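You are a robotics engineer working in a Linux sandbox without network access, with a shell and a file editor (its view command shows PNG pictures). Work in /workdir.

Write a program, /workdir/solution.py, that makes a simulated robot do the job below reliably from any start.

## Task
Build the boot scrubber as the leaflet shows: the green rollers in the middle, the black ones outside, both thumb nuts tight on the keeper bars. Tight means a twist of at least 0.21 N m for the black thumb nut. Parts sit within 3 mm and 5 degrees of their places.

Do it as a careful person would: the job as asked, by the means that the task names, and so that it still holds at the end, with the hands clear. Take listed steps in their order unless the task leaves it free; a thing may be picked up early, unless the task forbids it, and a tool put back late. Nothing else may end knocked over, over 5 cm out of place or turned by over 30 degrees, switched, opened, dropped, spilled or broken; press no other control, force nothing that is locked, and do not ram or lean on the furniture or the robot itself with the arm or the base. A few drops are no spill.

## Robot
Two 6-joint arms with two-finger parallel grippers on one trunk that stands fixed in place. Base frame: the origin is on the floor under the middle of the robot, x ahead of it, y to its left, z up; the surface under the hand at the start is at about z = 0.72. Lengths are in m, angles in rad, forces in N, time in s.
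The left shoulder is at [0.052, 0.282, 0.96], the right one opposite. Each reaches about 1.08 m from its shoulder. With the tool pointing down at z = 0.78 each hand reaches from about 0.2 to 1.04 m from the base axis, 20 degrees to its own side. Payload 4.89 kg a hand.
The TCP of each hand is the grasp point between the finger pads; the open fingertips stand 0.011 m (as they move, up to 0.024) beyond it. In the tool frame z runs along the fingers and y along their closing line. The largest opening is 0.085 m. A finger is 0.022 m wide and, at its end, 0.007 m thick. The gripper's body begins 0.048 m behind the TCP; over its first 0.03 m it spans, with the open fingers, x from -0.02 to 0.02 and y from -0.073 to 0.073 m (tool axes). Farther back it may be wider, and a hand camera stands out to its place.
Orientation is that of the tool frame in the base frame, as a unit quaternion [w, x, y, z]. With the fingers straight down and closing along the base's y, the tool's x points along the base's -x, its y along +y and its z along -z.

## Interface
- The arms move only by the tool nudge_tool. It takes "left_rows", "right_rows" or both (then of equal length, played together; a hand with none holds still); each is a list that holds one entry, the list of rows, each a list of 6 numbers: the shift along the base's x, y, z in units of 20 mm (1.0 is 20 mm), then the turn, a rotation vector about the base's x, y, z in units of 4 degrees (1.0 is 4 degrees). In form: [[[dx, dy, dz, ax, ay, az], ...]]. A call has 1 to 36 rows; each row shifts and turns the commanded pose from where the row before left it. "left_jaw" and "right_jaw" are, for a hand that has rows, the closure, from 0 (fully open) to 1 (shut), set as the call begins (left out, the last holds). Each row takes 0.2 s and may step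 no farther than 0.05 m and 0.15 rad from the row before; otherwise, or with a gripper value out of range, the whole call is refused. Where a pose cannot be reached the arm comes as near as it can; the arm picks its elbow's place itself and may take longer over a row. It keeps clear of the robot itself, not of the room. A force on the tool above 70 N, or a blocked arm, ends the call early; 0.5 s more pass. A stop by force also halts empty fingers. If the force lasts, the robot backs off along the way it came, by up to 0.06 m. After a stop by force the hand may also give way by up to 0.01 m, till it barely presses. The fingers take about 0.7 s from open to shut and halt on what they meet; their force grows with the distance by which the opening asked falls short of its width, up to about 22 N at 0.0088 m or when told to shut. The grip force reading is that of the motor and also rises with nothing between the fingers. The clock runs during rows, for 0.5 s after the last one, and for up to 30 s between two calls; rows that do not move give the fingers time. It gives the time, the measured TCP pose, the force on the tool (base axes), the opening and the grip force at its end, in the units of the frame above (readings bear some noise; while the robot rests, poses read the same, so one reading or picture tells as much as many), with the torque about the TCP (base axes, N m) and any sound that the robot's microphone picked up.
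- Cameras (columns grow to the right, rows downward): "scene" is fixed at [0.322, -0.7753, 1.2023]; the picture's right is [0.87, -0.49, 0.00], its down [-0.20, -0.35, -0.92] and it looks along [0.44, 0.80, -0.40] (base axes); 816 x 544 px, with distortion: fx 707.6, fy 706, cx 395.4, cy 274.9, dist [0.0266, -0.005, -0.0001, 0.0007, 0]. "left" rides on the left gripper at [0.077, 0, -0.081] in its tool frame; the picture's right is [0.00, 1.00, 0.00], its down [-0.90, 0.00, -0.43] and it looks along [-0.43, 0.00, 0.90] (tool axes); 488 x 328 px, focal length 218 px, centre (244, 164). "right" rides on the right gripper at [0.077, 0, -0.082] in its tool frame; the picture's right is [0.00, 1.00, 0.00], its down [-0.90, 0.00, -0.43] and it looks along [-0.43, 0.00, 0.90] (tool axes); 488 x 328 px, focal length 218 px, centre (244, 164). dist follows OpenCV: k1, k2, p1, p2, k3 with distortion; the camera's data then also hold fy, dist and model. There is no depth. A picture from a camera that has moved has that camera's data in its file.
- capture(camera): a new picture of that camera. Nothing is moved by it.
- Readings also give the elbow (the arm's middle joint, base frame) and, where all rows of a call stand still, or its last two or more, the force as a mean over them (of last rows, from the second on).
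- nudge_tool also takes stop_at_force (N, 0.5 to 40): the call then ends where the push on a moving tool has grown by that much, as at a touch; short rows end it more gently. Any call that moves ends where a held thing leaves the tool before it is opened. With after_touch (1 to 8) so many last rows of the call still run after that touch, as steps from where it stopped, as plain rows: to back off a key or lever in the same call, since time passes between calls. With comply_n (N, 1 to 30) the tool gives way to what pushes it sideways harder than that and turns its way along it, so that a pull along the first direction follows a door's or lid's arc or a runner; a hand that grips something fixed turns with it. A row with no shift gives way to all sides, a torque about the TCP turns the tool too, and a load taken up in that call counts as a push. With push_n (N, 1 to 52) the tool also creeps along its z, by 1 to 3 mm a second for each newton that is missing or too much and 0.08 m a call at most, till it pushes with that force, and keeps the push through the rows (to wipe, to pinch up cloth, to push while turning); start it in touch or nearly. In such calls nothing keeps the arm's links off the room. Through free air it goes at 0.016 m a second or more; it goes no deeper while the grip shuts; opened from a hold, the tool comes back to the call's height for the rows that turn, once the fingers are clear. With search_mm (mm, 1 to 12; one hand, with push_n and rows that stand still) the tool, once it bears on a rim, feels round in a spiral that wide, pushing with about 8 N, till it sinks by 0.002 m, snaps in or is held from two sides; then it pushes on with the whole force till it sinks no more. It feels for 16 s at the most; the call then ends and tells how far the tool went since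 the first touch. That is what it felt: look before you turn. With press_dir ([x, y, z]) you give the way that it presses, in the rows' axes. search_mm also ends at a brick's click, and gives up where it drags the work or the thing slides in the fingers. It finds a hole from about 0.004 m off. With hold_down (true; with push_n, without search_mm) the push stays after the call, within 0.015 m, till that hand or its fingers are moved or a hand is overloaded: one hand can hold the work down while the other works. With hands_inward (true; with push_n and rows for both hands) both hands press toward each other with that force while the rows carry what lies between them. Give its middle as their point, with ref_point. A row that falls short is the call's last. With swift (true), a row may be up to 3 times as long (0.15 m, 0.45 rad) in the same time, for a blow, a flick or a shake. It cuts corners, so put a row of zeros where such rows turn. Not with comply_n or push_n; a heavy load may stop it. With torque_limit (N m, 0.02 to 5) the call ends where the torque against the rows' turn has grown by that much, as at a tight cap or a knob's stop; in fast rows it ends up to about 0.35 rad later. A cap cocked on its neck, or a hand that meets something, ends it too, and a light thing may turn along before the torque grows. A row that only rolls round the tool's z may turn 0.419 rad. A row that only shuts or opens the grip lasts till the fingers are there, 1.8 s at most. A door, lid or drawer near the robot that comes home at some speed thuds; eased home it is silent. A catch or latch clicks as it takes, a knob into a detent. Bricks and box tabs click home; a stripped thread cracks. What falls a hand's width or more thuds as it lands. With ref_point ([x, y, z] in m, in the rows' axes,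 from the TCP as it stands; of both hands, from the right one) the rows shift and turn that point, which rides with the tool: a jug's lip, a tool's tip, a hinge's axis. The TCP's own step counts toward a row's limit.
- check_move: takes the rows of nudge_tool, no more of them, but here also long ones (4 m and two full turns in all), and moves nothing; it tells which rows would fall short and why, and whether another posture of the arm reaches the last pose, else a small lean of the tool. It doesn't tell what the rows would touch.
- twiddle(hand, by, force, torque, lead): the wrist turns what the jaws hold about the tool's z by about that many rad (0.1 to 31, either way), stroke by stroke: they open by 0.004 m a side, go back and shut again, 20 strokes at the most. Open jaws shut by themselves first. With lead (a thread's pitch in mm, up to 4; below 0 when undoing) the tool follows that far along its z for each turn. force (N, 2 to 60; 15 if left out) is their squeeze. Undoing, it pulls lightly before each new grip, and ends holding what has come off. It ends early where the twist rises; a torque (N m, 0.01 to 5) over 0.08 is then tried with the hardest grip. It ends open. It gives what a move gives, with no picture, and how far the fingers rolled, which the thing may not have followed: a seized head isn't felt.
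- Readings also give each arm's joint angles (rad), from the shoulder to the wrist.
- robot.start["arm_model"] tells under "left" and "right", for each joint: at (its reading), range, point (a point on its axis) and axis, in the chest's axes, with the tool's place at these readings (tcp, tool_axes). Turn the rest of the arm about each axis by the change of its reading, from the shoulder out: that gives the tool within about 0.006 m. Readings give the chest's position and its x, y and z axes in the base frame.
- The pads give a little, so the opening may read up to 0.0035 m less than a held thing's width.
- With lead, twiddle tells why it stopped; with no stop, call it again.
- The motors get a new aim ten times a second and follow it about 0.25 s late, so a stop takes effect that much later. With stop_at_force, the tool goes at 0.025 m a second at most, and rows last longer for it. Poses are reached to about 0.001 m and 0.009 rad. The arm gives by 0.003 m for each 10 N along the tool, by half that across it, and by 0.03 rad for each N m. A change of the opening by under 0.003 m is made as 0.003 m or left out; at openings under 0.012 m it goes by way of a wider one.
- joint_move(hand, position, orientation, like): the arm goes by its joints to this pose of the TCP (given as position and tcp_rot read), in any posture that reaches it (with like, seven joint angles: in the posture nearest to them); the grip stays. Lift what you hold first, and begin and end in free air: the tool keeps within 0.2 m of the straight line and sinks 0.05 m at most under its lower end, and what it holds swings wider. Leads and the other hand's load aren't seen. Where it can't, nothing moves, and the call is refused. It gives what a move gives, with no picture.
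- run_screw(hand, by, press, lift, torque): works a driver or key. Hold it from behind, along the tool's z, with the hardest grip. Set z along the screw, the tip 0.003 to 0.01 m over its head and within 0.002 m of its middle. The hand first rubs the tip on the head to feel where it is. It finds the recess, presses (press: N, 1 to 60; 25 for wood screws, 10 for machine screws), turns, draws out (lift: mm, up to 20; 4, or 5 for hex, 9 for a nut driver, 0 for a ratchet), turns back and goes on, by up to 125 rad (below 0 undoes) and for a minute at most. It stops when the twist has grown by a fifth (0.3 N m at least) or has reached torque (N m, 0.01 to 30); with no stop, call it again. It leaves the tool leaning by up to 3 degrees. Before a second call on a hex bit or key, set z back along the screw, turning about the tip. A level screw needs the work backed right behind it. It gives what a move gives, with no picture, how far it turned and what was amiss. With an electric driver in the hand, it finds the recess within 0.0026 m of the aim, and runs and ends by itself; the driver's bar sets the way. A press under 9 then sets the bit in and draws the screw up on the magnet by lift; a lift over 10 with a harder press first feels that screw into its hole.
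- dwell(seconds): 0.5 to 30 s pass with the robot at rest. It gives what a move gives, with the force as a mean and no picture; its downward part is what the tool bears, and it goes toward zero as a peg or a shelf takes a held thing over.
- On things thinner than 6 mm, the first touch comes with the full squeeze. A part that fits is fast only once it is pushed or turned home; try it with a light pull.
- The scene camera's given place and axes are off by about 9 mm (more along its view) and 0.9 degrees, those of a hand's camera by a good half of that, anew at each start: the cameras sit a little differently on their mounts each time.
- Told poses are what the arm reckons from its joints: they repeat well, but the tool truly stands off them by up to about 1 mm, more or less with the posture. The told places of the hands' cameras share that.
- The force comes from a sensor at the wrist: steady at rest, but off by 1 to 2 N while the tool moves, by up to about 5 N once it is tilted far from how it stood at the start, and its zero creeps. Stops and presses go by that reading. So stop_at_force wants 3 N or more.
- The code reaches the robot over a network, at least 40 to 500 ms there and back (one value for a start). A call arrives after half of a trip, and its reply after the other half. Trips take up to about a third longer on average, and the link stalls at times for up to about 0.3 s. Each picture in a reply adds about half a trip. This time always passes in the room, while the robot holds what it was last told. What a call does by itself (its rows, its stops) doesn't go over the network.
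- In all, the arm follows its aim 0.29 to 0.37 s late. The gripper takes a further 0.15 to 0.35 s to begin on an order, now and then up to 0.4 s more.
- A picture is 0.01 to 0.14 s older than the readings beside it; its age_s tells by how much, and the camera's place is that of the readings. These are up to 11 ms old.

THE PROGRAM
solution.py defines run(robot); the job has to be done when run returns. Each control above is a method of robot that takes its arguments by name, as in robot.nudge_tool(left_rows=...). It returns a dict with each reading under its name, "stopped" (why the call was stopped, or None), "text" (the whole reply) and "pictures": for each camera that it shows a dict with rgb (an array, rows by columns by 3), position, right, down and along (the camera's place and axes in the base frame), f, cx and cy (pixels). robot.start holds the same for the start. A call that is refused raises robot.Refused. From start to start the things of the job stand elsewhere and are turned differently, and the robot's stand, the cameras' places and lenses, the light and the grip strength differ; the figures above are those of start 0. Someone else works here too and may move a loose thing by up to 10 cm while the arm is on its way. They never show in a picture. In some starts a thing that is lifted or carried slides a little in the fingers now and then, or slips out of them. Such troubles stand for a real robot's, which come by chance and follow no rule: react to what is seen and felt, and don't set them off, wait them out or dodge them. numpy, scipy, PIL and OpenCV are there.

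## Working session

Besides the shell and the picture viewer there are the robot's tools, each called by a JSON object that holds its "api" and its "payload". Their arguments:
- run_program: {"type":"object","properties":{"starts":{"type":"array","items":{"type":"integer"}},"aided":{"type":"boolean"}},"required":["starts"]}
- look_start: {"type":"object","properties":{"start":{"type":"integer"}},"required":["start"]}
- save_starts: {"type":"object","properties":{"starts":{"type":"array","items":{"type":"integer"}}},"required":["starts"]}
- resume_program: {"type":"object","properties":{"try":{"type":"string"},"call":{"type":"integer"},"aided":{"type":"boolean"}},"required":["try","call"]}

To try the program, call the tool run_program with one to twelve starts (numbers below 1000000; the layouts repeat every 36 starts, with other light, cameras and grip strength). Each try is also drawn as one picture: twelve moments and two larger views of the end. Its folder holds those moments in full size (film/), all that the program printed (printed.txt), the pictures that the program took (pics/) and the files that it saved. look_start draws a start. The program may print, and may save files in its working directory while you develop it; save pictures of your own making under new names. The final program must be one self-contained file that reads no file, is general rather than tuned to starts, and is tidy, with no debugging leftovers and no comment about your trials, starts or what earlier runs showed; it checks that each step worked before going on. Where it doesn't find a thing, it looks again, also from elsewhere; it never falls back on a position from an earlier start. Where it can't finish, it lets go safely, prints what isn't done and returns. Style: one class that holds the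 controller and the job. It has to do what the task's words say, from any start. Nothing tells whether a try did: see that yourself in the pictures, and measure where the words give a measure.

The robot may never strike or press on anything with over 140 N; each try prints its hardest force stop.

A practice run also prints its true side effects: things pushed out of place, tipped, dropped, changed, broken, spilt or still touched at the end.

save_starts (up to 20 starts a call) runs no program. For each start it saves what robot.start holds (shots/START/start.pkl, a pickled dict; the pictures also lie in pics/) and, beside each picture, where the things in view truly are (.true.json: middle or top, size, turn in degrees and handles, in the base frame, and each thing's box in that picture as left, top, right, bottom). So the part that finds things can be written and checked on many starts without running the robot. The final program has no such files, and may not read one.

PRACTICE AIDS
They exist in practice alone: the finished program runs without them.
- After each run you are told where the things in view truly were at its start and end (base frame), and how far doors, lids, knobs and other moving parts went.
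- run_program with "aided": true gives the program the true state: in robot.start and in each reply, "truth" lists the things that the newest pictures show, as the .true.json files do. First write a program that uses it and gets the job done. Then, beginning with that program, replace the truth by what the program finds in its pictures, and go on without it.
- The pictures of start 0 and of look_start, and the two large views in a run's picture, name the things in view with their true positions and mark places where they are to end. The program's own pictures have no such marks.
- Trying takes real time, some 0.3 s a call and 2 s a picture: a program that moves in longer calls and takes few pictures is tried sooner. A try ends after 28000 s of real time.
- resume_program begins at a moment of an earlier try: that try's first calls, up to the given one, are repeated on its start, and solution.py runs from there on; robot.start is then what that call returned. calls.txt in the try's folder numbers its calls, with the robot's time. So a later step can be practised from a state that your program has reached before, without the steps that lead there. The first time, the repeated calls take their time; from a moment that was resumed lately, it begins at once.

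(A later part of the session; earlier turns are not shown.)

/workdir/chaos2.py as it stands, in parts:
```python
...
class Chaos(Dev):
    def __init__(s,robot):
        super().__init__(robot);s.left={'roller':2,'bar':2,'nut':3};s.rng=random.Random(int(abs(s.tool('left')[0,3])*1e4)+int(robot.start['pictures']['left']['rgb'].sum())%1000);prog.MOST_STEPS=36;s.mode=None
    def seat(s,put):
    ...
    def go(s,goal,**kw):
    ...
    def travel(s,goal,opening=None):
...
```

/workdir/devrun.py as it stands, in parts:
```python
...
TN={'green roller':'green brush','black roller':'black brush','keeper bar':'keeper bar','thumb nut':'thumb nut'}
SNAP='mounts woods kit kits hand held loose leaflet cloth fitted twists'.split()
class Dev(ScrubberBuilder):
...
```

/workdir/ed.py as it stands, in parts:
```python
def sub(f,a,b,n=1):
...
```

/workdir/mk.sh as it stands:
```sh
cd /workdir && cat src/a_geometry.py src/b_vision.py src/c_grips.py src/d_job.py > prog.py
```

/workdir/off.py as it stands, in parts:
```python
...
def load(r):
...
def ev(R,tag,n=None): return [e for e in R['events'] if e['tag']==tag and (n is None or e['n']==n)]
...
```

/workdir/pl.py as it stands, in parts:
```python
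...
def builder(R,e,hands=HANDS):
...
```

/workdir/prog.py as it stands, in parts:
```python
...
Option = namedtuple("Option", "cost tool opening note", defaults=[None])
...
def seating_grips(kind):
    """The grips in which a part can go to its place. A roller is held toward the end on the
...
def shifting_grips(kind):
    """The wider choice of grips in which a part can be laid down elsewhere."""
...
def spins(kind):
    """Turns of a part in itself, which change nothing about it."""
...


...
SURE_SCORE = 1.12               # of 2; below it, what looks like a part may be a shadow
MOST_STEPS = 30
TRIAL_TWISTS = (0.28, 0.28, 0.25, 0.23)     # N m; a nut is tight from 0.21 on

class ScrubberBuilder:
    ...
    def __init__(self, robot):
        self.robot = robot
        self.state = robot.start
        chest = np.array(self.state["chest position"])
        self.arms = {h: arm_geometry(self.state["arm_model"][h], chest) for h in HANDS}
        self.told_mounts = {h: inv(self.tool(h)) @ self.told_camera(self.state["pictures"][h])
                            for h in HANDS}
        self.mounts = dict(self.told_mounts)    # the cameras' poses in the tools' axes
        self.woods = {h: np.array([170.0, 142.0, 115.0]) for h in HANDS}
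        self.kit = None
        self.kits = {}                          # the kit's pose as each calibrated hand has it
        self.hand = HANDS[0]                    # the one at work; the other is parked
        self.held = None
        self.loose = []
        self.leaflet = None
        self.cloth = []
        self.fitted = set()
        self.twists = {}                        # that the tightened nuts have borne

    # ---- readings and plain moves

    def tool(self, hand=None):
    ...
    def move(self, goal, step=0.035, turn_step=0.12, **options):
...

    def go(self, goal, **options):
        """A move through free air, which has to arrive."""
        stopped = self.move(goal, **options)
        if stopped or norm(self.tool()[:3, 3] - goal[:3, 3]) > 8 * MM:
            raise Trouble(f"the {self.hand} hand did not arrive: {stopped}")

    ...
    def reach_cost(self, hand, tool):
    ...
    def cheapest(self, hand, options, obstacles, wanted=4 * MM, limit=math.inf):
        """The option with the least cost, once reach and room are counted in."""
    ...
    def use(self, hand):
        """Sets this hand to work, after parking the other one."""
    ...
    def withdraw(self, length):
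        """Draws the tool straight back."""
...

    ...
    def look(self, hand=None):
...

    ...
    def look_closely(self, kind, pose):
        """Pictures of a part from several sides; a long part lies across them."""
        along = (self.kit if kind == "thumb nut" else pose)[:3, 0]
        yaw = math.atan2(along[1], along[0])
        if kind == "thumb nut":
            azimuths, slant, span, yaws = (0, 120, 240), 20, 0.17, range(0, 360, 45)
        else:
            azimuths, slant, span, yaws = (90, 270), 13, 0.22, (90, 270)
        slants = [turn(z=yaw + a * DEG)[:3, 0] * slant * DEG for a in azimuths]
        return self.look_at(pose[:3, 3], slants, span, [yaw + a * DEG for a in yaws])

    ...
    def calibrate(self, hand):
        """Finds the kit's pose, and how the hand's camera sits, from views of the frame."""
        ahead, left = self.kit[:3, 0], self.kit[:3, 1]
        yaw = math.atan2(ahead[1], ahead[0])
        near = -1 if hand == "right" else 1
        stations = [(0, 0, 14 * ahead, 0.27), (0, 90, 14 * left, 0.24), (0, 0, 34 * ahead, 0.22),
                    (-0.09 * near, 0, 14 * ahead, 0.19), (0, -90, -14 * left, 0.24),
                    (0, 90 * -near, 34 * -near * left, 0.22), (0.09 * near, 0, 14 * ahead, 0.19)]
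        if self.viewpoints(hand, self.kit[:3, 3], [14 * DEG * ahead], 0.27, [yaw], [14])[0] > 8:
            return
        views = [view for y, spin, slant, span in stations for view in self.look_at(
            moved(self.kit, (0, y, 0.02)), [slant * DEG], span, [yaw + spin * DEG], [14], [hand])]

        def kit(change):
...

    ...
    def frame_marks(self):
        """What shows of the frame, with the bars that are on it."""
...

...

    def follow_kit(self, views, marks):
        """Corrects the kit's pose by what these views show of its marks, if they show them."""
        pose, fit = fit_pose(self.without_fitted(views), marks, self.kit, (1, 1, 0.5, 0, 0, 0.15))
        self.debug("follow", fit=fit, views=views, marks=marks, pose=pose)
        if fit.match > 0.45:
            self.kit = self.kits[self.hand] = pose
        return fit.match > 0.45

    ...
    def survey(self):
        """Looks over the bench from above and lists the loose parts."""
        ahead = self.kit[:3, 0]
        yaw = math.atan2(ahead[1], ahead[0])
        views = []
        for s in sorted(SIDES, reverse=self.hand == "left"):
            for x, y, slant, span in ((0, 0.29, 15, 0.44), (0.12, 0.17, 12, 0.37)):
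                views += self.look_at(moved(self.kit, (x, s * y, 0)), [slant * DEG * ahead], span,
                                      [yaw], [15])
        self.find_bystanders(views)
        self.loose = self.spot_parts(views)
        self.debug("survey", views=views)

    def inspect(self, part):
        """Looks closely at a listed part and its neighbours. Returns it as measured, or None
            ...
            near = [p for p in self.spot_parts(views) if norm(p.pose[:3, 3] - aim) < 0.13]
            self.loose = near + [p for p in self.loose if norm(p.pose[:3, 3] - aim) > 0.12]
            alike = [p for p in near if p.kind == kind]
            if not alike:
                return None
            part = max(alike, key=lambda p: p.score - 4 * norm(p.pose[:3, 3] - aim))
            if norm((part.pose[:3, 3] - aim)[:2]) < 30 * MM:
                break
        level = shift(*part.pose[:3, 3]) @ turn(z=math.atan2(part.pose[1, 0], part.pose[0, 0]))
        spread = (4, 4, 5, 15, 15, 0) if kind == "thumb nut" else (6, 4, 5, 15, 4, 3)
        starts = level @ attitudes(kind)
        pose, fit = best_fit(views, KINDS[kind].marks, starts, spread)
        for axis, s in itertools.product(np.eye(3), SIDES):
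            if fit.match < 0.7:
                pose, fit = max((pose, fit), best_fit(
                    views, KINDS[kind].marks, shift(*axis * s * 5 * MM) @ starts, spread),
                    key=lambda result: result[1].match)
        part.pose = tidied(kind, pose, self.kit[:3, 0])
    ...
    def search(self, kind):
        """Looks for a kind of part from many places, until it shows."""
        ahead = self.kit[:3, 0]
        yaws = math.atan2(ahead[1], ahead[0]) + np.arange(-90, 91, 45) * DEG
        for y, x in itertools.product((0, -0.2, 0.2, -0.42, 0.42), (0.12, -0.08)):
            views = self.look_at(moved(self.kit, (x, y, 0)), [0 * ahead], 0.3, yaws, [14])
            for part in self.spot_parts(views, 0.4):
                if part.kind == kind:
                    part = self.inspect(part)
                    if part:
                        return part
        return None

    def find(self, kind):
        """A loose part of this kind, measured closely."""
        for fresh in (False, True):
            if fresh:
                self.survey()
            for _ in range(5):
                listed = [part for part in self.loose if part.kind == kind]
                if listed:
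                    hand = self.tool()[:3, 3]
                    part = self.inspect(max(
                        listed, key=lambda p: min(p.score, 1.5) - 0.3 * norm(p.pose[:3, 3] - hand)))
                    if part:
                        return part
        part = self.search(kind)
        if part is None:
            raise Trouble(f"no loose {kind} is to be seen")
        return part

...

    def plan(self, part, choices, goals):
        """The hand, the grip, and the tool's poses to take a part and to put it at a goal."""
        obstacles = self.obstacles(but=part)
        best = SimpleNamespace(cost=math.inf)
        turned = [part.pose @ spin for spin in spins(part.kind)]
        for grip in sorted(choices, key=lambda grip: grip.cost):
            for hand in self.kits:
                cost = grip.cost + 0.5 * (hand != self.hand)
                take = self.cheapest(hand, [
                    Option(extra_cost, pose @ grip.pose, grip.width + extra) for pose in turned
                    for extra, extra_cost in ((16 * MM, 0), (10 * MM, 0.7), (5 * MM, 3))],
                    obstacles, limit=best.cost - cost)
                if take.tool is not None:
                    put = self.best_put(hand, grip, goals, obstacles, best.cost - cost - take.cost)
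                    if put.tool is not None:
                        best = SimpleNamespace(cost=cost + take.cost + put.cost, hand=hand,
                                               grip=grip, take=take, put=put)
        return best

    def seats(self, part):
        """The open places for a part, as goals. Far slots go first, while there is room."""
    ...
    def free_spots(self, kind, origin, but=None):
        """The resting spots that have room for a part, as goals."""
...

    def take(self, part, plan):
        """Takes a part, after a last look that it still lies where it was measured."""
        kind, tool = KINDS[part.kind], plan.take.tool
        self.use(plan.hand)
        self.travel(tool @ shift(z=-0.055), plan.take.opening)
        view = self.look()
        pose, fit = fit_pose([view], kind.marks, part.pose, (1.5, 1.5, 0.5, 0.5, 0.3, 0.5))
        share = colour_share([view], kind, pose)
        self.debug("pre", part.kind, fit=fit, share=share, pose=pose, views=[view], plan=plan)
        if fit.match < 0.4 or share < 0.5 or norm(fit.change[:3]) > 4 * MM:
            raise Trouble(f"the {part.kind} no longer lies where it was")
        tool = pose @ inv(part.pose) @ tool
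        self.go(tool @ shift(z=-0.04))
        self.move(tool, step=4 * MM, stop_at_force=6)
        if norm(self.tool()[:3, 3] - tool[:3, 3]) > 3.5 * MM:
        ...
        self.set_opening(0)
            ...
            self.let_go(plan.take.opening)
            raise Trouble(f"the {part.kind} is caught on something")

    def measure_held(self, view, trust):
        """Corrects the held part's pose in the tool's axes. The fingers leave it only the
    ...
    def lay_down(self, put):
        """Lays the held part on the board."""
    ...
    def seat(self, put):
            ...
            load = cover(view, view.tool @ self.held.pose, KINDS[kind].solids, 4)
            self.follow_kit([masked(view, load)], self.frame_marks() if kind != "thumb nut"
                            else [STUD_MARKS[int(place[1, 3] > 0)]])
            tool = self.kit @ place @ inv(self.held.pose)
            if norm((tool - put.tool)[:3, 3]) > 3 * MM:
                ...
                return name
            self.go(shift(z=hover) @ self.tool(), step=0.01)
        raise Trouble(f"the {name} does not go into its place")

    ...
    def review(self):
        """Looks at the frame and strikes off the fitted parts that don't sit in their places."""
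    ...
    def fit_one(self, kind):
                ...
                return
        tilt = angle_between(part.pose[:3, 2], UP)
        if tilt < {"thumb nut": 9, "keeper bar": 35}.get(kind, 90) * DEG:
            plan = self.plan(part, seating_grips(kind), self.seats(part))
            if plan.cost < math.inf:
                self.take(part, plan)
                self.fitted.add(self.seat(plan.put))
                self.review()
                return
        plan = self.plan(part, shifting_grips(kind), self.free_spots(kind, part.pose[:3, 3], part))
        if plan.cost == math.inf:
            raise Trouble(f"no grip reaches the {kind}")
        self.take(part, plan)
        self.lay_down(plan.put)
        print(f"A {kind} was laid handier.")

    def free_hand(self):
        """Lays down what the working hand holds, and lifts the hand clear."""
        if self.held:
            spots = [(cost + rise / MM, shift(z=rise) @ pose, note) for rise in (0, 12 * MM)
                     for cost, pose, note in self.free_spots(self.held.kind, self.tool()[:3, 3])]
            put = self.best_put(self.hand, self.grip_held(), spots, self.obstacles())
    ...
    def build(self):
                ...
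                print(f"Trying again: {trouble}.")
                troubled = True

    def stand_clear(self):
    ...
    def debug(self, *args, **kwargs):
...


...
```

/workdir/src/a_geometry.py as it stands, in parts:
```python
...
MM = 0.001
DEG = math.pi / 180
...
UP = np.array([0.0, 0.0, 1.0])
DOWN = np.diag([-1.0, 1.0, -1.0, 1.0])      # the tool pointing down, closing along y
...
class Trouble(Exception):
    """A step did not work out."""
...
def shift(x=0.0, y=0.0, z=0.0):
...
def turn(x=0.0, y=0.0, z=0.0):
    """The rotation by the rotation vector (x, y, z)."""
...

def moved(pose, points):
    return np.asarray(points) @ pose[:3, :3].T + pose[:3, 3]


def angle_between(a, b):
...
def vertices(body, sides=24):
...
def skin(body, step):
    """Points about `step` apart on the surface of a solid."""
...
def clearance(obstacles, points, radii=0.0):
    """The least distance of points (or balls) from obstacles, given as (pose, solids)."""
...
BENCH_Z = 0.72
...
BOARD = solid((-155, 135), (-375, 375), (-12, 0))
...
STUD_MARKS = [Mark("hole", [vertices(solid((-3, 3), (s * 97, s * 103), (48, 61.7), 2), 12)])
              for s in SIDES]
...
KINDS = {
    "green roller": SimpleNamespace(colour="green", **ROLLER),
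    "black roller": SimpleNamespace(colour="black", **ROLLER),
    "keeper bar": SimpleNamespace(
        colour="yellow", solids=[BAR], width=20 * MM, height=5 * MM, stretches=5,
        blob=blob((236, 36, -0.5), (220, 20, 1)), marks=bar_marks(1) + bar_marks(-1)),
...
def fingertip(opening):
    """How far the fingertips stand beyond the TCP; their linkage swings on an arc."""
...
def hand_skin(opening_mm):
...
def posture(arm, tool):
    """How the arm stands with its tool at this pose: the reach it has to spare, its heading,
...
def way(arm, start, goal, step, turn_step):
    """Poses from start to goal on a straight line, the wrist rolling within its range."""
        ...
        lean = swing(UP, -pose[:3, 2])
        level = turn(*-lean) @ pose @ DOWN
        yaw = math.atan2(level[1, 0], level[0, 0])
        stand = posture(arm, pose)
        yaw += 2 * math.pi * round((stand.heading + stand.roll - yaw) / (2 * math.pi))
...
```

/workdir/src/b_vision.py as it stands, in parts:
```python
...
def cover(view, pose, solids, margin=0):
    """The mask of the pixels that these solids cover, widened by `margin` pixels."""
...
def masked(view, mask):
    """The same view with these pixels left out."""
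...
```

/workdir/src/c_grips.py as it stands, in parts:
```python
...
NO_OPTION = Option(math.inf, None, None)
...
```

```bash
cd /workdir && cat ed.py && cp -r src src_bak3 && python3 - <<'E'
from ed import *
sub(D,'''MOST_STEPS = 30
''','''MOST_STEPS = 36
''')
sub(D,'''        self.twists = {}                        # that the tightened nuts have borne
''','''        self.twists = {}                        # that the tightened nuts have borne
        self.failed_takes = []                  # the tool's poses in grips that came to nothing
        self.wary = False                       # once things may lie where they aren't expected
''')
sub(D,'''        """A move through free air, which has to arrive."""
        stopped''','''        """A move through free air, which has to arrive. A wary low move ends at a touch."""
        if self.wary and min(self.tool()[2, 3], goal[2, 3]) < BENCH_Z + 0.15:
            options["stop_at_force"] = 9
        stopped''')
sub(D,'''    def follow_kit(self''','''    def without_screens(self, view, part):
        """The view without the things that stand between the camera and a part."""
        corners = moved(part.pose, vertices(KINDS[part.kind].solids[0], 8))
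        sight_lines = np.linspace(view.camera[:3, 3], corners, 60)[:-2].reshape(-1, 3)
        for pose, solids in self.obstacles(but=part)[1]:
            for body in solids:
                if clearance([(pose, [body])], sight_lines) < -2 * MM:
                    view = masked(view, cover(view, pose, [body], 2))
        return view

    def follow_kit(self''')
sub(D,'''        """A loose part of this kind, measured closely."""
        for fresh''','''        """A loose part of this kind, measured closely. One on the frame goes first, as it would
        be in the way of the others."""
        def merit(part):
            on_frame = part.score > SURE_SCORE and norm((part.pose - self.kit)[:2, 3]) < 0.14
            return min(part.score, 1.5) + on_frame - 0.3 * norm((part.pose - self.tool())[:3, 3])

        for fresh''')
sub(D,'''                if listed:
                    hand = self.tool()[:3, 3]
                    part = self.inspect(max(
                        listed, key=lambda p: min(p.score, 1.5) - 0.3 * norm(p.pose[:3, 3] - hand)))
                    if part:
                        return part
''','''                part = listed and self.inspect(max(listed, key=merit))
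                if part:
                    return part
''')
sub(D,'''    def plan(self, part, choices, goals):''','''    def failure_cost(self, tool):
        """What it costs to take a part much as it has been tried in vain."""
        changes = [inv(tool) @ failed for failed in self.failed_takes]
        return sum(12 * math.exp(-(norm(change[:3, 3]) / (20 * MM)) ** 2
                                 - (norm(cv2.Rodrigues(change[:3, :3])[0]) / (30 * DEG)) ** 2)
                   for change in changes)

    def plan(self, part, choices, goals):''')
sub(D,'''        turned = [part.pose @ spin for spin in spins(part.kind)]
        for grip in sorted(choices, key=lambda grip: grip.cost):
            for hand in self.kits:
                cost = grip.cost + 0.5 * (hand != self.hand)
                take = self.cheapest(hand, [
                    Option(extra_cost, pose @ grip.pose, grip.width + extra) for pose in turned
                    for extra, extra_cost in ((16 * MM, 0), (10 * MM, 0.7), (5 * MM, 3))],
                    obstacles, limit=best.cost - cost)
''','''        turned = [part.pose @ spin for spin in spins(part.kind)]
        for grip in sorted(choices, key=lambda grip: grip.cost):
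            tools = [(self.failure_cost(pose @ grip.pose), pose @ grip.pose) for pose in turned]
            options = [Option(cost + extra_cost, tool, grip.width + extra) for cost, tool in tools
                       for extra, extra_cost in ((16 * MM, 0), (10 * MM, 0.7), (5 * MM, 3))]
            for hand in self.kits:
                cost = grip.cost + 0.5 * (hand != self.hand)
                take = self.cheapest(hand, options, obstacles, limit=best.cost - cost)
''')
sub(D,'''        self.use(plan.hand)
        self.travel(tool @ shift(z=-0.055), plan.take.opening)
        view = self.look()
''','''        self.failed_takes.append(tool)
        self.use(plan.hand)
        self.travel(tool @ shift(z=-0.055), plan.take.opening)
        view = self.without_screens(self.look(), part)
''')
sub(D,'''        if fit.match < 0.4 or share < 0.5 or norm(fit.change[:3]) > 4 * MM:
            raise Trouble(f"the {part.kind} no longer lies where it was")
        tool = pose @ inv(part.pose) @ tool
''','''        if fit.points > 20:
            if fit.match < 0.4 or share < 0.5 or norm(fit.change[:3]) > 4 * MM:
                raise Trouble(f"the {part.kind} no longer lies where it was")
            tool = pose @ inv(part.pose) @ tool
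''')
sub(D,'''            raise Trouble(f"the {part.kind} is caught on something")
''','''            raise Trouble(f"the {part.kind} is caught on something")
        self.failed_takes.pop()
''')
sub(D,'''            self.follow_kit([masked(view, load)], self.frame_marks() if kind != "thumb nut"
                            else [STUD_MARKS[int(place[1, 3] > 0)]])
''','''            stud = STUD_MARKS[int(place[1, 3] > 0)]
            if not self.follow_kit([masked(view, load)],
                                   [stud] if kind == "thumb nut" else self.frame_marks()):
                self.wary = True
''')
sub(D,'''                troubled = True
''','''                troubled = self.wary = True
''')
E
sh mk.sh; grep -h " pre " runs/02[0-7]_start*/log.txt | awk '{k=$5; for(i=5;i<9;i++) if ($i ~ /^n[0-9]/) print k, substr($i,2)}' | sort -k2 -n | head -20; sed -i "s/SNAP='mounts/SNAP='wary failed_takes mounts/" devrun.py
```

```text
def sub(f,a,b,n=1):
    s=open(f).read();assert s.count(a)>=1,(f,a);assert n==0 or s.count(a)==n,(f,a,s.count(a));open(f,'w').write(s.replace(a,b))
A='src/a_geometry.py';B='src/b_vision.py';C='src/c_grips.py';D='src/d_job.py'
thumb 31
thumb 31
thumb 31
thumb 32
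thumb 32
thumb 32
thumb 33
thumb 33
thumb 33
thumb 33
thumb 33
thumb 33
thumb 33
thumb 33
thumb 33
thumb 33
thumb 33
thumb 33
thumb 34
thumb 34
```

```bash
cd /workdir && python3 - <<'E'
from ed import *
sub(D,'''            self.go(shift(z=hover) @ self.tool(), step=0.01)
''','''            self.move(shift(z=hover) @ self.tool(), step=0.01)
''')
E
sh mk.sh; sed -i 's/prog.MOST_STEPS=36/prog.MOST_STEPS=44/' chaos2.py; cat solution.py; cat sm.py chk.py | head -60
```

```text
import sys; sys.path.insert(0,'/workdir')
import chaos2
def run(robot): chaos2.run(robot)
import sys,glob,re
for r in sys.argv[1:]:
  for d in sorted(glob.glob(f'runs/{r}*')):
    L=[re.sub(r'\[ ','[',re.sub(' +',' ',l.strip())) for l in open(d+'/log.txt')]
    print('==',d)
    def vec(l,key):
        m=re.search(key+r'\[([^\]]*)\]',l);return [float(x) for x in m.group(1).split()] if m else [0,0,0]
    for i,l in enumerate(L):
        w=l.split();tag=w[3] if len(w)>3 else '';m=re.search(r' m(\d\.\d\d) ',l);m=float(m.group(1)) if m else 1
        e=max(map(abs,vec(l,'err')));show='>>' in l and 'Built' not in l or 'Error' in l or 'File' in l
        if tag=='calib': show=m<.85
        if tag in('inspect','pre','held'): show=m<.55 or e>2.2
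        if tag=='held': show|=max(map(abs,vec(l,'start err')))>2.2
        if tag=='follow': show=m<.6 or e>1.7
        if tag=='sits': show=m<.5 or sum(x*x for x in vec(l,' d'))>2.2**2 or float(re.search(r'share (\S+)',l).group(1))<.55
        if tag in('insert','search'): show=tag=='search' or abs(float(re.search(r' h(\S+)',l).group(1)))>1.6
        if tag=='bears': show='torque grew' not in l
        if w[0]=='plan': show=float(w[1])>5
        if show: print(re.sub(r'stopped in row| \((left|right) hand\): the|force on the tool change.*',' ',l)[:190])
import sys,glob,pickle,math,re
import numpy as np
# compares the last truth of aided runs with the places
for r in sys.argv[1:]:
  for d in sorted(glob.glob(f'runs/{r}*')):
    R=pickle.load(open(d+'/rec.pkl','rb'));T={}
    tr=[c[2]['truth'] for c in R['calls'] if c[0]=='capture' and c[2].get('truth')][-1]
    fr=[t for t in tr if t['name'].endswith('frame')][0];y=math.radians(fr['yaw']+90);Rm=np.array([[math.cos(y),math.sin(y),0],[-math.sin(y),math.cos(y),0],[0,0,1]])
    P={'green brush':[(s*28,0,0) for s in(-1,1)],'black brush':[(s*84,0,0) for s in(-1,1)],'keeper':[(0,s*100,11) for s in(-1,1)],'nut':[(0,s*100,25) for s in(-1,1)]}
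    o=[]
    for k,ps in P.items():
        for p in ps:
            o.append(min([np.linalg.norm(Rm@(np.array(t['centre'])-fr['centre'])*1000-p) for t in tr if k in t['name']],default=99))
    print(d,np.round(o,1))
```

{"api": "run_program", "payload": {"starts": [37,44,65,39,46,53], "aided": true}}

```text
start 37: the program ran to its end; ended at 2331 s after 851 calls; force stops 0; side effects: none; picture: runs/028_start37/film.png
truly, at the start (base frame, m): black brush roller middle [0.723, 0.106, 0.754], turned 0.0 degrees; green brush roller middle [0.723, 0.168, 0.754], turned 0.0 degrees; green brush roller middle [0.876, -0.146, 0.738], turned 90.0 degrees; black brush roller middle [0.723, -0.288, 0.754], turned 0.0 degrees; yellow keeper bar middle [0.752, 0.289, 0.738], turned -91.0 degrees; yellow keeper bar middle [0.723, -0.35, 0.738], turned -90.0 degrees; black thumb nut middle [0.881, 0.224, 0.728], turned 22.0 degrees; black thumb nut middle [0.819, -0.409, 0.74], turned -5.0 degrees; boot scrubber frame middle [0.723, -0.06, 0.763], turned -90.0 degrees; boot scrubber kit board middle [0.713, -0.06, 0.739], turned -90.0 degrees; blue work t-shirt middle [0.805, 0.452, 0.774], its own corners (two of the hem, then the upper outer ends) [[0.844, 0.531, 0.722], [0.803, 0.488, 0.721], [0.751, 0.536, 0.746], [0.787, 0.53, 0.721]], the middle of its top edge [0.797, 0.436, 0.813], 10% lying open
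truly, at the end (base frame, m): black brush roller middle [0.807, -0.06, 0.763], turned 90.0 degrees; green brush roller middle [0.695, -0.06, 0.763], turned -90.0 degrees; green brush roller middle [0.75, -0.062, 0.763], turned 90.0 degrees; black brush roller middle [0.639, -0.061, 0.763], turned 90.0 degrees; yellow keeper bar middle [0.723, 0.039, 0.774], turned 90.0 degrees; yellow keeper bar middle [0.723, -0.161, 0.774], turned -90.0 degrees; black thumb nut middle [0.723, 0.04, 0.788], turned -165.0 degrees; black thumb nut middle [0.723, -0.16, 0.788], turned -163.0 degrees
['425 >> A keeper bar was laid handier.', '610 >> A thumb nut was laid handier.', '630 >> A thumb nut was laid handier.', '705 >> A thumb nut was laid handier.', '725 >> A thumb nut was laid handier.', '743 >> Trying again: the thumb nut slipped out of the fingers.', '795 >> A thumb nut was laid handier.'] 8 {'r': 0.28, 'l': 0.28}

start 44: the program ran to its end; ended at 3995 s after 1380 calls; force stops 0; side effects: none; picture: runs/028_start44/film.png
truly, at the start (base frame, m): black brush roller middle [0.773, 0.106, 0.754], turned 0.0 degrees; green brush roller middle [0.773, 0.168, 0.754], turned 0.0 degrees; green brush roller middle [0.773, -0.226, 0.754], turned 0.0 degrees; black brush roller middle [0.773, -0.288, 0.754], turned 0.0 degrees; yellow keeper bar middle [0.831, 0.219, 0.738], turned 94.0 degrees; yellow keeper bar middle [0.773, -0.35, 0.738], turned -90.0 degrees; black thumb nut middle [0.922, 0.11, 0.728], turned 26.0 degrees; black thumb nut middle [0.801, -0.426, 0.74], turned -25.0 degrees; boot scrubber frame middle [0.773, -0.06, 0.763], turned -90.0 degrees; boot scrubber kit board middle [0.763, -0.06, 0.739], turned -90.0 degrees
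truly, at the end (base frame, m): black brush roller middle [0.856, -0.06, 0.763], turned 90.0 degrees; green brush roller middle [0.745, -0.06, 0.763], turned 90.0 degrees; green brush roller middle [0.801, -0.06, 0.763], turned 90.0 degrees; black brush roller middle [0.688, -0.06, 0.763], turned 90.0 degrees; yellow keeper bar middle [0.831, 0.219, 0.738], turned 94.0 degrees; yellow keeper bar middle [0.751, -0.192, 0.738], turned -90.0 degrees; black thumb nut middle [0.922, 0.11, 0.728], turned 26.0 degrees; black thumb nut middle [0.801, -0.426, 0.74], turned -25.0 degrees
['335 >> Trying again: no grip reaches the keeper bar.', '364 >> Trying again: no grip reaches the keeper bar.', '393 >> Trying again: no grip reaches the keeper bar.', '422 >> Trying again: no grip reaches the keeper bar.', '451 >> Trying again: no grip reaches the keeper bar.', '480 >> Trying again: no grip reaches the keeper bar.', '509 >> Trying again: no grip reaches the keeper bar.'] 4 {}

start 65: the program ran to its end; ended at 3020 s after 1361 calls; force stops 0; side effects: none; picture: runs/028_start65/film.png
truly, at the start (base frame, m): black brush roller middle [0.773, 0.156, 0.754], turned 0.0 degrees; green brush roller middle [0.773, 0.218, 0.754], turned 0.0 degrees; green brush roller middle [0.773, -0.176, 0.754], turned 0.0 degrees; black brush roller middle [0.773, -0.238, 0.754], turned 0.0 degrees; yellow keeper bar middle [0.773, 0.28, 0.738], turned -90.0 degrees; yellow keeper bar middle [0.773, -0.3, 0.738], turned -90.0 degrees; black thumb nut middle [0.757, 0.326, 0.74], turned 81.0 degrees; black thumb nut middle [0.778, -0.363, 0.74], turned -120.0 degrees; boot scrubber frame middle [0.773, -0.01, 0.763], turned -90.0 degrees; boot scrubber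 kit board middle [0.763, -0.01, 0.739], turned -90.0 degrees
truly, at the end (base frame, m): black brush roller middle [0.857, -0.011, 0.763], turned -90.0 degrees; green brush roller middle [0.745, -0.009, 0.763], turned -90.0 degrees; green brush roller middle [0.8, -0.01, 0.763], turned 90.0 degrees; black brush roller middle [0.688, -0.01, 0.763], turned 90.0 degrees; yellow keeper bar middle [0.746, 0.123, 0.738], turned -90.0 degrees; yellow keeper bar middle [0.773, -0.3, 0.738], turned -90.0 degrees; black thumb nut middle [0.757, 0.326, 0.74], turned 81.0 degrees; black thumb nut middle [0.778, -0.363, 0.74], turned -120.0 degrees
['352 >> Trying again: no grip reaches the keeper bar.', '380 >> Trying again: no grip reaches the keeper bar.', '408 >> Trying again: no grip reaches the keeper bar.', '436 >> Trying again: no grip reaches the keeper bar.', '464 >> Trying again: no grip reaches the keeper bar.', '492 >> Trying again: no grip reaches the keeper bar.', '520 >> Trying again: no grip reaches the keeper bar.'] 4 {}

start 39: the program ran to its end; ended at 1787 s after 584 calls; force stops 0; side effects: none; picture: runs/028_start39/film.png
truly, at the start (base frame, m): black brush roller middle [0.823, 0.106, 0.754], turned 0.0 degrees; green brush roller middle [0.823, 0.168, 0.754], turned 0.0 degrees; green brush roller middle [0.823, -0.226, 0.754], turned 0.0 degrees; black brush roller middle [0.823, -0.288, 0.754], turned 0.0 degrees; yellow keeper bar middle [0.823, 0.23, 0.738], turned -90.0 degrees; yellow keeper bar middle [0.823, -0.35, 0.738], turned -90.0 degrees; black thumb nut middle [0.821, 0.297, 0.74], turned -39.0 degrees; black thumb nut middle [0.812, -0.465, 0.728], turned -69.0 degrees; boot scrubber frame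 middle [0.823, -0.06, 0.763], turned -90.0 degrees; boot scrubber kit board middle [0.813, -0.06, 0.739], turned -90.0 degrees
truly, at the end (base frame, m): black brush roller middle [0.907, -0.061, 0.763], turned 90.0 degrees; green brush roller middle [0.795, -0.06, 0.763], turned -90.0 degrees; green brush roller middle [0.851, -0.06, 0.763], turned 90.0 degrees; black brush roller middle [0.738, -0.061, 0.763], turned 90.0 degrees; yellow keeper bar middle [0.823, 0.04, 0.774], turned -90.0 degrees; yellow keeper bar middle [0.823, -0.161, 0.774], turned 90.0 degrees; black thumb nut middle [0.823, 0.04, 0.788], turned -82.0 degrees; black thumb nut middle [0.823, -0.16, 0.788], turned -21.0 degrees
['402 >> A keeper bar was laid handier.', '584 >> Built; both thumb nuts bore 0.28 N m.'] 8 {'l': 0.28, 'r': 0.28}

start 46: the program ran to its end; ended at 2917 s after 1348 calls; force stops 0; side effects: none; picture: runs/028_start46/film.png
truly, at the start (base frame, m): black brush roller middle [0.723, 0.156, 0.754], turned 0.0 degrees; green brush roller middle [0.723, 0.218, 0.754], turned 0.0 degrees; green brush roller middle [0.723, -0.176, 0.754], turned 0.0 degrees; black brush roller middle [0.723, -0.238, 0.754], turned 0.0 degrees; yellow keeper bar middle [0.656, 0.277, 0.738], turned 92.0 degrees; yellow keeper bar middle [0.723, -0.3, 0.738], turned -90.0 degrees; black thumb nut middle [0.804, 0.354, 0.74], turned -88.0 degrees; black thumb nut middle [0.729, -0.419, 0.728], turned 14.0 degrees; boot scrubber frame middle [0.723, -0.01, 0.763], turned -90.0 degrees; boot scrubber kit board middle [0.713, -0.01, 0.739], turned -90.0 degrees; blue work t-shirt middle [0.805, 0.502, 0.774], its own corners (two of the hem, then the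 upper outer ends) [[0.844, 0.581, 0.722], [0.803, 0.538, 0.721], [0.751, 0.586, 0.746], [0.787, 0.58, 0.721]], the middle of its top edge [0.797, 0.486, 0.813], 10% lying open
truly, at the end (base frame, m): black brush roller middle [0.808, -0.011, 0.763], turned -90.0 degrees; green brush roller middle [0.695, -0.011, 0.763], turned -90.0 degrees; green brush roller middle [0.751, -0.01, 0.763], turned 90.0 degrees; black brush roller middle [0.639, -0.011, 0.763], turned 90.0 degrees; yellow keeper bar middle [0.745, 0.121, 0.738], turned 90.0 degrees; yellow keeper bar middle [0.723, -0.11, 0.774], turned -90.0 degrees; black thumb nut middle [0.804, 0.354, 0.74], turned -88.0 degrees; black thumb nut middle [0.729, -0.419, 0.728], turned 14.0 degrees
['367 >> Trying again: no grip reaches the keeper bar.', '395 >> Trying again: no grip reaches the keeper bar.', '423 >> Trying again: no grip reaches the keeper bar.', '451 >> Trying again: no grip reaches the keeper bar.', '479 >> Trying again: no grip reaches the keeper bar.', '507 >> Trying again: no grip reaches the keeper bar.', '535 >> Trying again: no grip reaches the keeper bar.'] 5 {}

start 53: the program ran to its end; ended at 3137 s after 1063 calls; force stops 0; side effects: none; picture: runs/028_start53/film.png
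truly, at the start (base frame, m): black brush roller middle [0.773, 0.106, 0.754], turned 0.0 degrees; green brush roller middle [0.773, 0.168, 0.754], turned 0.0 degrees; green brush roller middle [0.773, -0.226, 0.754], turned 0.0 degrees; black brush roller middle [0.773, -0.288, 0.754], turned 0.0 degrees; yellow keeper bar middle [0.773, 0.23, 0.738], turned -90.0 degrees; yellow keeper bar middle [0.773, -0.35, 0.738], turned -90.0 degrees; black thumb nut middle [0.924, 0.182, 0.728], turned 68.0 degrees; black thumb nut middle [0.796, -0.418, 0.74], turned 44.0 degrees; blue work t-shirt middle [0.855, 0.452, 0.774], its own corners (two of the hem, then the upper outer ends) [[0.894, 0.531, 0.722], [0.853, 0.487, 0.721], [0.801, 0.536, 0.746], [0.837, 0.53, 0.721]], the middle of its top edge [0.847, 0.436, 0.813], 10% lying open; boot scrubber frame middle [0.773, -0.06, 0.763], turned -90.0 degrees; boot scrubber kit board middle [0.763, -0.06, 0.739], turned -90.0 degrees
truly, at the end (base frame, m): black brush roller middle [0.856, -0.061, 0.763], turned 90.0 degrees; green brush roller middle [0.801, -0.061, 0.763], turned -90.0 degrees; green brush roller middle [0.745, -0.061, 0.763], turned 90.0 degrees; black brush roller middle [0.689, -0.06, 0.763], turned 90.0 degrees; yellow keeper bar middle [0.773, 0.039, 0.774], turned 90.0 degrees; yellow keeper bar middle [0.773, -0.161, 0.774], turned -90.0 degrees; black thumb nut middle [0.773, 0.039, 0.788], turned 158.0 degrees; black thumb nut middle [0.773, -0.161, 0.788], turned 20.0 degrees
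['368 >> Trying again: the fingers met something on their way to the keeper bar.', '404 >> Trying again: the fingers met something on their way to the keeper bar.', '438 >> Trying again: the fingers met something on their way to the keeper bar.', '473 >> Trying again: the fingers met something on their way to the keeper bar.', '508 >> Trying again: the fingers met something on their way to the keeper bar.', '545 >> Trying again: the fingers met something on their way to the keeper bar.', '581 >> Trying again: the fingers met something on their way to the keeper bar.'] 8 {'r': 0.28, 'l': 0.28}
```

```bash
cd /workdir && python3 - <<'E'
from ed import *
sub(D,'''MOST_STEPS = 36
''','''CRAMPED = 7                     # the cost from which a grip has too little room to be sure
MOST_STEPS = 36
''')
sub(D,'''        best = SimpleNamespace(cost=math.inf)
        turned''','''        best = SimpleNamespace(cost=math.inf, take=NO_OPTION)
        turned''')
sub(D,'''    def take(self, part, plan):''','''    def shoves(self, part):
        """The ways to push a long part lengthwise to where it can be gripped with ease, each
        as (cost, hand, the tool's pose behind its end, the shift)."""
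        obstacles = self.obstacles(but=part)
        body = np.vstack([skin(body, 10 * MM) for body in KINDS[part.kind].solids])
        for hand, flip in itertools.product(self.kits, (0, math.pi)):
            start = levelled(part.pose) @ turn(z=flip)
            tools = [start @ shift(-0.128, aside * MM, fingertip(0) - 3.5 * MM) @ DOWN
                     @ turn(z=yaw * DEG) for aside in (0, -5, 5) for yaw in range(0, 360, 90)]
            costs = np.array([self.failure_cost(tool) for tool in tools])
            worst = np.zeros(len(tools))
            for length in np.arange(0, 0.17, 0.01):
                slide = shift(*start[:3, 0] * length)
                off_middle = np.abs((inv(self.kit) @ slide @ start)[:3, 3] - BOARD.centre)
                if (clearance(obstacles[1], moved(slide @ part.pose, body)) < -3 * MM
                        or (off_middle > BOARD.half - 15 * MM)[:2].any()):
                    break
                worst = np.maximum(worst, [self.cheapest(
                    hand, [Option(0, slide @ tool, 0)], obstacles).cost for tool in tools])
                take = self.cheapest(hand, [
                    Option(grip.cost, slide @ start @ spin @ grip.pose, grip.width + 16 * MM)
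                    for grip in seating_grips(part.kind) for spin in (turn(), turn(z=math.pi))
                ], obstacles, limit=CRAMPED)
                best = (costs + worst).argmin()
                if length > 0.015 and take.cost + worst[best] < math.inf:
                    yield take.cost + (costs + worst)[best] + 20 * length, hand, tools[best], slide

    def shove(self, part):
        """Pushes a hemmed-in bar or roller into the open with shut fingers, if there is a way."""
        ways = [] if part.kind == "thumb nut" else list(self.shoves(part))
        if not ways:
            return False
        _, hand, tool, slide = min(ways, key=lambda way: way[0])
        self.debug("shove", part.kind, _, slide[:3, 3] * 1000)
        self.failed_takes.append(tool)
        self.use(hand)
        self.travel(shift(z=0.045) @ tool, 0)
        if self.move(tool, step=4 * MM, stop_at_force=6):
            raise Trouble(f"the fingers met something on their way behind the {part.kind}")
        self.move(slide @ tool, step=5 * MM, stop_at_force=8)
        self.move(shift(*slide[:3, 3] / norm(slide[:3, 3]) * -4 * MM) @ self.tool())
        self.withdraw(0.055)
        part.pose = slide @ part.pose
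        return True

    def take(self, part, plan):''')
sub(D,'''        level = shift(*part.pose[:3, 3]) @ turn(z=math.atan2(part.pose[1, 0], part.pose[0, 0]))
''','''        level = levelled(part.pose)
''')
sub(A,'''def moved(pose, points):''','''def heading(pose):
    """The direction of a pose's x axis, seen from above."""
    return math.atan2(pose[1, 0], pose[0, 0])


def levelled(pose):
    return shift(*pose[:3, 3]) @ turn(z=heading(pose))


def moved(pose, points):''')
sub(D,'''        tilt = angle_between(part.pose[:3, 2], UP)
        if tilt < {"thumb nut": 9, "keeper bar": 35}.get(kind, 90) * DEG:
            plan = self.plan(part, seating_grips(kind), self.seats(part))
            if plan.cost < math.inf:
                self.take(part, plan)
                self.fitted.add(self.seat(plan.put))
                self.review()
                return
        plan = self.plan(part, shifting_grips(kind), self.free_spots(kind, part.pose[:3, 3], part))
        if plan.cost == math.inf:
            raise Trouble(f"no grip reaches the {kind}")
        self.take(part, plan)
        self.lay_down(plan.put)
        print(f"A {kind} was laid handier.")
''','''        tilt = angle_between(part.pose[:3, 2], UP)
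        upright = tilt < {"thumb nut": 9, "keeper bar": 35}.get(kind, 90) * DEG
        plan = self.plan(part, seating_grips(kind) if upright else [], self.seats(part))
        direct = plan.cost < math.inf
        if not direct:
            spots = self.free_spots(kind, part.pose[:3, 3], part)
            plan = self.plan(part, shifting_grips(kind), spots)
        if plan.take.cost > CRAMPED and self.shove(part):
            print(f"A {kind} was pushed into the open.")
        elif plan.cost == math.inf:
            raise Trouble(f"no grip reaches the {kind}")
        elif direct:
            self.take(part, plan)
            self.fitted.add(self.seat(plan.put))
            self.review()
        else:
            self.take(part, plan)
            self.lay_down(plan.put)
            print(f"A {kind} was laid handier.")
''')
E
grep -n "math.atan2" src/*.py; cat pl.py | head -30
```

```text
src/a_geometry.py:55:    return math.atan2(pose[1, 0], pose[0, 0])
src/a_geometry.py:67:    return math.atan2(norm(np.cross(a, b)), np.dot(a, b))
src/a_geometry.py:283:    heading = math.atan2(y, x) - math.asin(arm.offset / max(math.hypot(x, y), 0.2))
src/a_geometry.py:296:        roll=math.atan2(-tool[:3, 1] @ link, -tool[:3, 0] @ link),
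src/a_geometry.py:306:        yaw = math.atan2(level[1, 0], level[0, 0])
src/d_job.py:269:        yaw = math.atan2(along[1], along[0])
src/d_job.py:306:        yaw = math.atan2(ahead[1], ahead[0])
src/d_job.py:430:        yaw = math.atan2(ahead[1], ahead[0])
src/d_job.py:475:        yaws = math.atan2(ahead[1], ahead[0]) + np.arange(-90, 91, 45) * DEG
src/d_job.py:753:        ahead = math.atan2(self.kit[1, 0], self.kit[0, 0])
from off import *
def builder(R,e,hands=HANDS):
    s=int(R['dir'].split('start')[-1])%36
    b=ScrubberBuilder(SimpleNamespace(start=pickle.load(open(f'shots/{s}/start.pkl','rb'))))
    b.kit=e['kit'];b.kits={h:e['kit'] for h in hands};b.mounts=R['mounts'];b.fitted=set(e['fitted']);b.hand=hands[0]
    b.leaflet=e['views'][0]['leaflet'];return b
def show(p):
    if p.cost==math.inf: return 'none'
    return f"{p.hand} {p.cost:.1f} grip{p.grip.pose[:3,3]*1000} w{p.grip.width*1000:.0f} pitch{math.asin(p.grip.pose[0,2])/DEG:.0f} take c{p.take.cost:.1f} w{p.take.opening*1000:.0f} z{p.take.tool[:3,2]/DEG} put c{p.put.cost:.1f} w{p.put.opening*1000:.0f} lean{math.acos(min(1,-p.put.tool[2,2]))/DEG:.0f} {p.put.note[1]}"
```

```bash
cd /workdir && python3 - <<'E'
from ed import *
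sub(A,'def heading(pose):','def bearing(pose):')
sub(A,'turn(z=heading(pose))','turn(z=bearing(pose))')
sub(A,'''        level = turn(*-lean) @ pose @ DOWN
        yaw = math.atan2(level[1, 0], level[0, 0])
''','''        yaw = bearing(turn(*-lean) @ pose @ DOWN)
''')
sub(D,'''        along = (self.kit if kind == "thumb nut" else pose)[:3, 0]
        yaw = math.atan2(along[1], along[0])
''','''        yaw = bearing(self.kit if kind == "thumb nut" else pose)
''')
sub(D,'''        ahead, left = self.kit[:3, 0], self.kit[:3, 1]
        yaw = math.atan2(ahead[1], ahead[0])
''','''        ahead, left, yaw = self.kit[:3, 0], self.kit[:3, 1], bearing(self.kit)
''')
sub(D,'''        ahead = self.kit[:3, 0]
        yaw = math.atan2(ahead[1], ahead[0])
''','''        ahead, yaw = self.kit[:3, 0], bearing(self.kit)
''')
sub(D,'''        ahead = self.kit[:3, 0]
        yaws = math.atan2(ahead[1], ahead[0]) + np.arange(-90, 91, 45) * DEG
''','''        yaws = bearing(self.kit) + np.arange(-90, 91, 45) * DEG
''')
sub(D,"[0 * ahead], 0.3","[np.zeros(3)], 0.3")
sub(D,"ahead = math.atan2(self.kit[1, 0], self.kit[0, 0])","ahead = bearing(self.kit)")
E
sh mk.sh; cat > t9.py <<'E'
from pl import *
import copy
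for r in sys.argv[1:]:
    R=load(r);e=[e for e in ev(R,'inspect') if e['a'][0]=='keeper bar' and abs(abs((inv(e['kit'])@e['pose'])[1,3])-.133)<.012][0]
    b=builder(R,e)
    for k,v in e['snap'].items(): setattr(b,k,copy.deepcopy(v))
    part=min(b.loose,key=lambda p:norm((p.pose-e['pose'])[:3,3]));part.pose=e['pose']
    t=time.time();W=sorted(b.shoves(part),key=lambda w:w[0]);print(r,e['n'],(inv(b.kit)@part.pose)[:3,3]*1000,len(W),'%.1fs'%(time.time()-t))
    for c,h,tool,sl in W[:3]:
        T=inv(b.kit)@tool;print('  ',round(c,1),h,T[:3,3]*1000,round(bearing(T)/DEG),sl[:3,3]*1000)
E
python3 t9.py 028_start44 028_start46 028_start65 028_start53 027_start65
```

```text
028_start44 335 [ -21.6 -131.1    6. ] 9 3.2s
   2.9 right [ 106.4 -132.    26.7] -90 [-110.    1.    0.]
   4.4 right [ 106.4 -132.    26.7] -90 [-90.    0.8   0. ]
   4.6 right [ 106.4 -132.    26.7] -90 [-100.     0.9    0. ]
028_start46 367 [ 21.6 131.3   5.9] 9 4.5s
   3.7 left [149.6 131.6  26.7] 90 [-150.    -0.1    0. ]
   3.9 left [149.6 131.6  26.7] 90 [-160.    -0.1    0. ]
   4.5 left [-106.4  130.9   26.7] 90 [90.  0.  0.]
028_start65 352 [-26.7 133.1   5.7] 10 4.0s
   2.5 left [101.3 132.8  26.5] 90 [-100.     0.4    0. ]
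   2.7 left [101.3 132.8  26.5] 90 [-110.     0.4    0. ]
   4.1 left [101.3 132.8  26.5] 90 [-80.    0.3   0. ]
028_start53 363 [-14.1 135.1   5.1] 7 4.2s
   5.8 left [113.9 130.2  25.8] 90 [-120.    -0.1    0. ]
   6.0 left [113.9 130.2  25.8] 90 [-110.    -0.1    0. ]
   7.4 left [113.9 130.2  25.8] 90 [-100.    -0.1    0. ]
027_start65 518 [-27.5 135.3   5.8] 0 3.8s
```

```bash
cd /workdir && cat > t10.py <<'E'
from pl import *
import copy
R=load('027_start65');e=[e for e in ev(R,'inspect',518)][0]
b=builder(R,e)
for k,v in e['snap'].items(): setattr(b,k,copy.deepcopy(v))
print([(p.kind,((inv(b.kit)@p.pose)[:3,3]*1000).round(),round(p.score,2)) for p in b.loose],b.kits.keys(),b.cloth)
part=min(b.loose,key=lambda p:norm((p.pose-e['pose'])[:3,3]));part.pose=e['pose']
ob=b.obstacles(but=part);body=np.vstack([skin(body, 10 * MM) for body in KINDS[part.kind].solids])
for flip in (0,math.pi):
    start=levelled(part.pose)@turn(z=flip)
    for L in np.arange(0,.17,.02):
        sl=shift(*start[:3,0]*L)
        print(flip,L,clearance(ob[1],moved(sl@part.pose,body))*1000,[round(b.cheapest('left',[Option(0,sl@start@shift(-.128,a*MM,fingertip(0)-3.5*MM)@DOWN@turn(z=y*DEG),0)],ob).cost,1) for a in(0,-5,5) for y in(0,90)])
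E
python3 t10.py
```

```text
[('keeper bar', array([-28., 135.,   6.]), np.float64(1.83)), ('black roller', array([ -14., -580.,   17.]), np.float64(0.94)), ('black roller', array([ -94., -582.,   17.]), np.float64(0.84)), ('black roller', array([  66., -578.,   17.]), np.float64(0.89)), ('keeper bar', array([ -19., -148.,    8.]), np.float64(1.21)), ('thumb nut', array([-21., 337.,  10.]), np.float64(1.98)), ('thumb nut', array([   7., -352.,   10.]), np.float64(1.93)), ('thumb nut', array([ -82., -106.,   -2.]), np.float64(0.91))] dict_keys(['right', 'left']) [Solid(centre=array([0.1, 0.5, 0. ]), half=array([0.1, 0.1, 0. ]), axis=None), Solid(centre=array([0.1, 0.5, 0.1]), half=array([0.1, 0. , 0.1]), axis=None)]
0 0.0 2.3657614771188245 [np.float64(0.2), np.float64(0.4), np.float64(0.2), np.float64(0.4), np.float64(0.2), np.float64(0.4)]
0 0.02 2.3657618247143324 [np.float64(0.2), np.float64(0.4), np.float64(0.2), np.float64(0.4), np.float64(0.2), np.float64(0.4)]
0 0.04 2.412866049245413 [np.float64(8.4), np.float64(3.1), np.float64(0.2), np.float64(0.4), np.float64(8.5), np.float64(8.8)]
0 0.06 3.3078400586164096 [np.float64(10.8), np.float64(3.8), np.float64(0.2), np.float64(0.4), inf, inf]
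0 0.08 3.3078404062119175 [np.float64(0.2), np.float64(0.4), np.float64(1.0), np.float64(0.4), np.float64(0.2), np.float64(0.5)]
0 0.1 3.3078407538074255 [np.float64(3.6), np.float64(0.4), inf, np.float64(0.4), np.float64(0.2), np.float64(0.4)]
0 0.12 3.307841101402989 [np.float64(0.2), np.float64(0.4), np.float64(0.4), np.float64(0.4), np.float64(0.2), np.float64(0.4)]
0 0.14 -13.932430658665659 [np.float64(3.4), np.float64(0.4), inf, np.float64(2.1), np.float64(0.2), np.float64(0.4)]
0 0.16 -29.100224938032824 [np.float64(2.3), np.float64(0.4), np.float64(8.9), np.float64(2.2), np.float64(0.2), np.float64(0.4)]
3.141592653589793 0.0 2.3657614771188245 [inf, inf, inf, inf, inf, inf]
3.141592653589793 0.02 2.365761129523289 [inf, np.float64(1.1), inf, np.float64(6.1), inf, np.float64(1.2)]
3.141592653589793 0.04 2.365760781927753 [inf, np.float64(0.5), inf, np.float64(0.5), inf, np.float64(0.5)]
3.141592653589793 0.06 2.3657604343322176 [inf, np.float64(0.5), inf, np.float64(0.5), inf, np.float64(0.5)]
3.141592653589793 0.08 2.3657600867366817 [inf, np.float64(0.5), inf, np.float64(0.5), inf, np.float64(2.4)]
3.141592653589793 0.1 2.3657597391411462 [inf, np.float64(0.5), inf, np.float64(0.5), inf, np.float64(2.3)]
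3.141592653589793 0.12 2.3657593915456103 [inf, np.float64(0.5), inf, np.float64(0.5), inf, np.float64(2.1)]
3.141592653589793 0.14 2.365759043950047 [inf, np.float64(0.5), inf, np.float64(0.5), inf, np.float64(0.5)]
3.141592653589793 0.16 2.365758696354539 [inf, np.float64(0.5), inf, np.float64(0.5), inf, np.float64(0.5)]
```

```bash
cd /workdir && cat >> t10.py <<'E'
tool=start@shift(-.128,5*MM,fingertip(0)-3.5*MM)@DOWN@turn(z=90*DEG)
print((inv(b.kit)@tool)[:3,3]*1000,b.reach_cost('left',tool),b.kit[:3,3])
P=moved(tool,hand_skin(0));L=posture(b.arms['left'],tool).links
for pose,S in ob[0]+ob[1]:
    for s in S:
        c=clearance([(pose,[s])],P);d=clearance([(pose,[s])],L,LINK_RADII)
        if c<.004 or d<.004: print(s.centre*1000,s.half*1000,c*1000,d*1000)
E
python3 t10.py | tail -4
```

```text
3.141592653589793 0.14 2.365759043950047 [inf, np.float64(0.5), inf, np.float64(0.5), inf, np.float64(0.5)]
3.141592653589793 0.16 2.365758696354539 [inf, np.float64(0.5), inf, np.float64(0.5), inf, np.float64(0.5)]
[100.5 129.7  26.5] inf [ 0.8 -0.1  0.7]
[-10.   0.  -6.] [145. 375.   6.] 2.329611308025892 50.0
```

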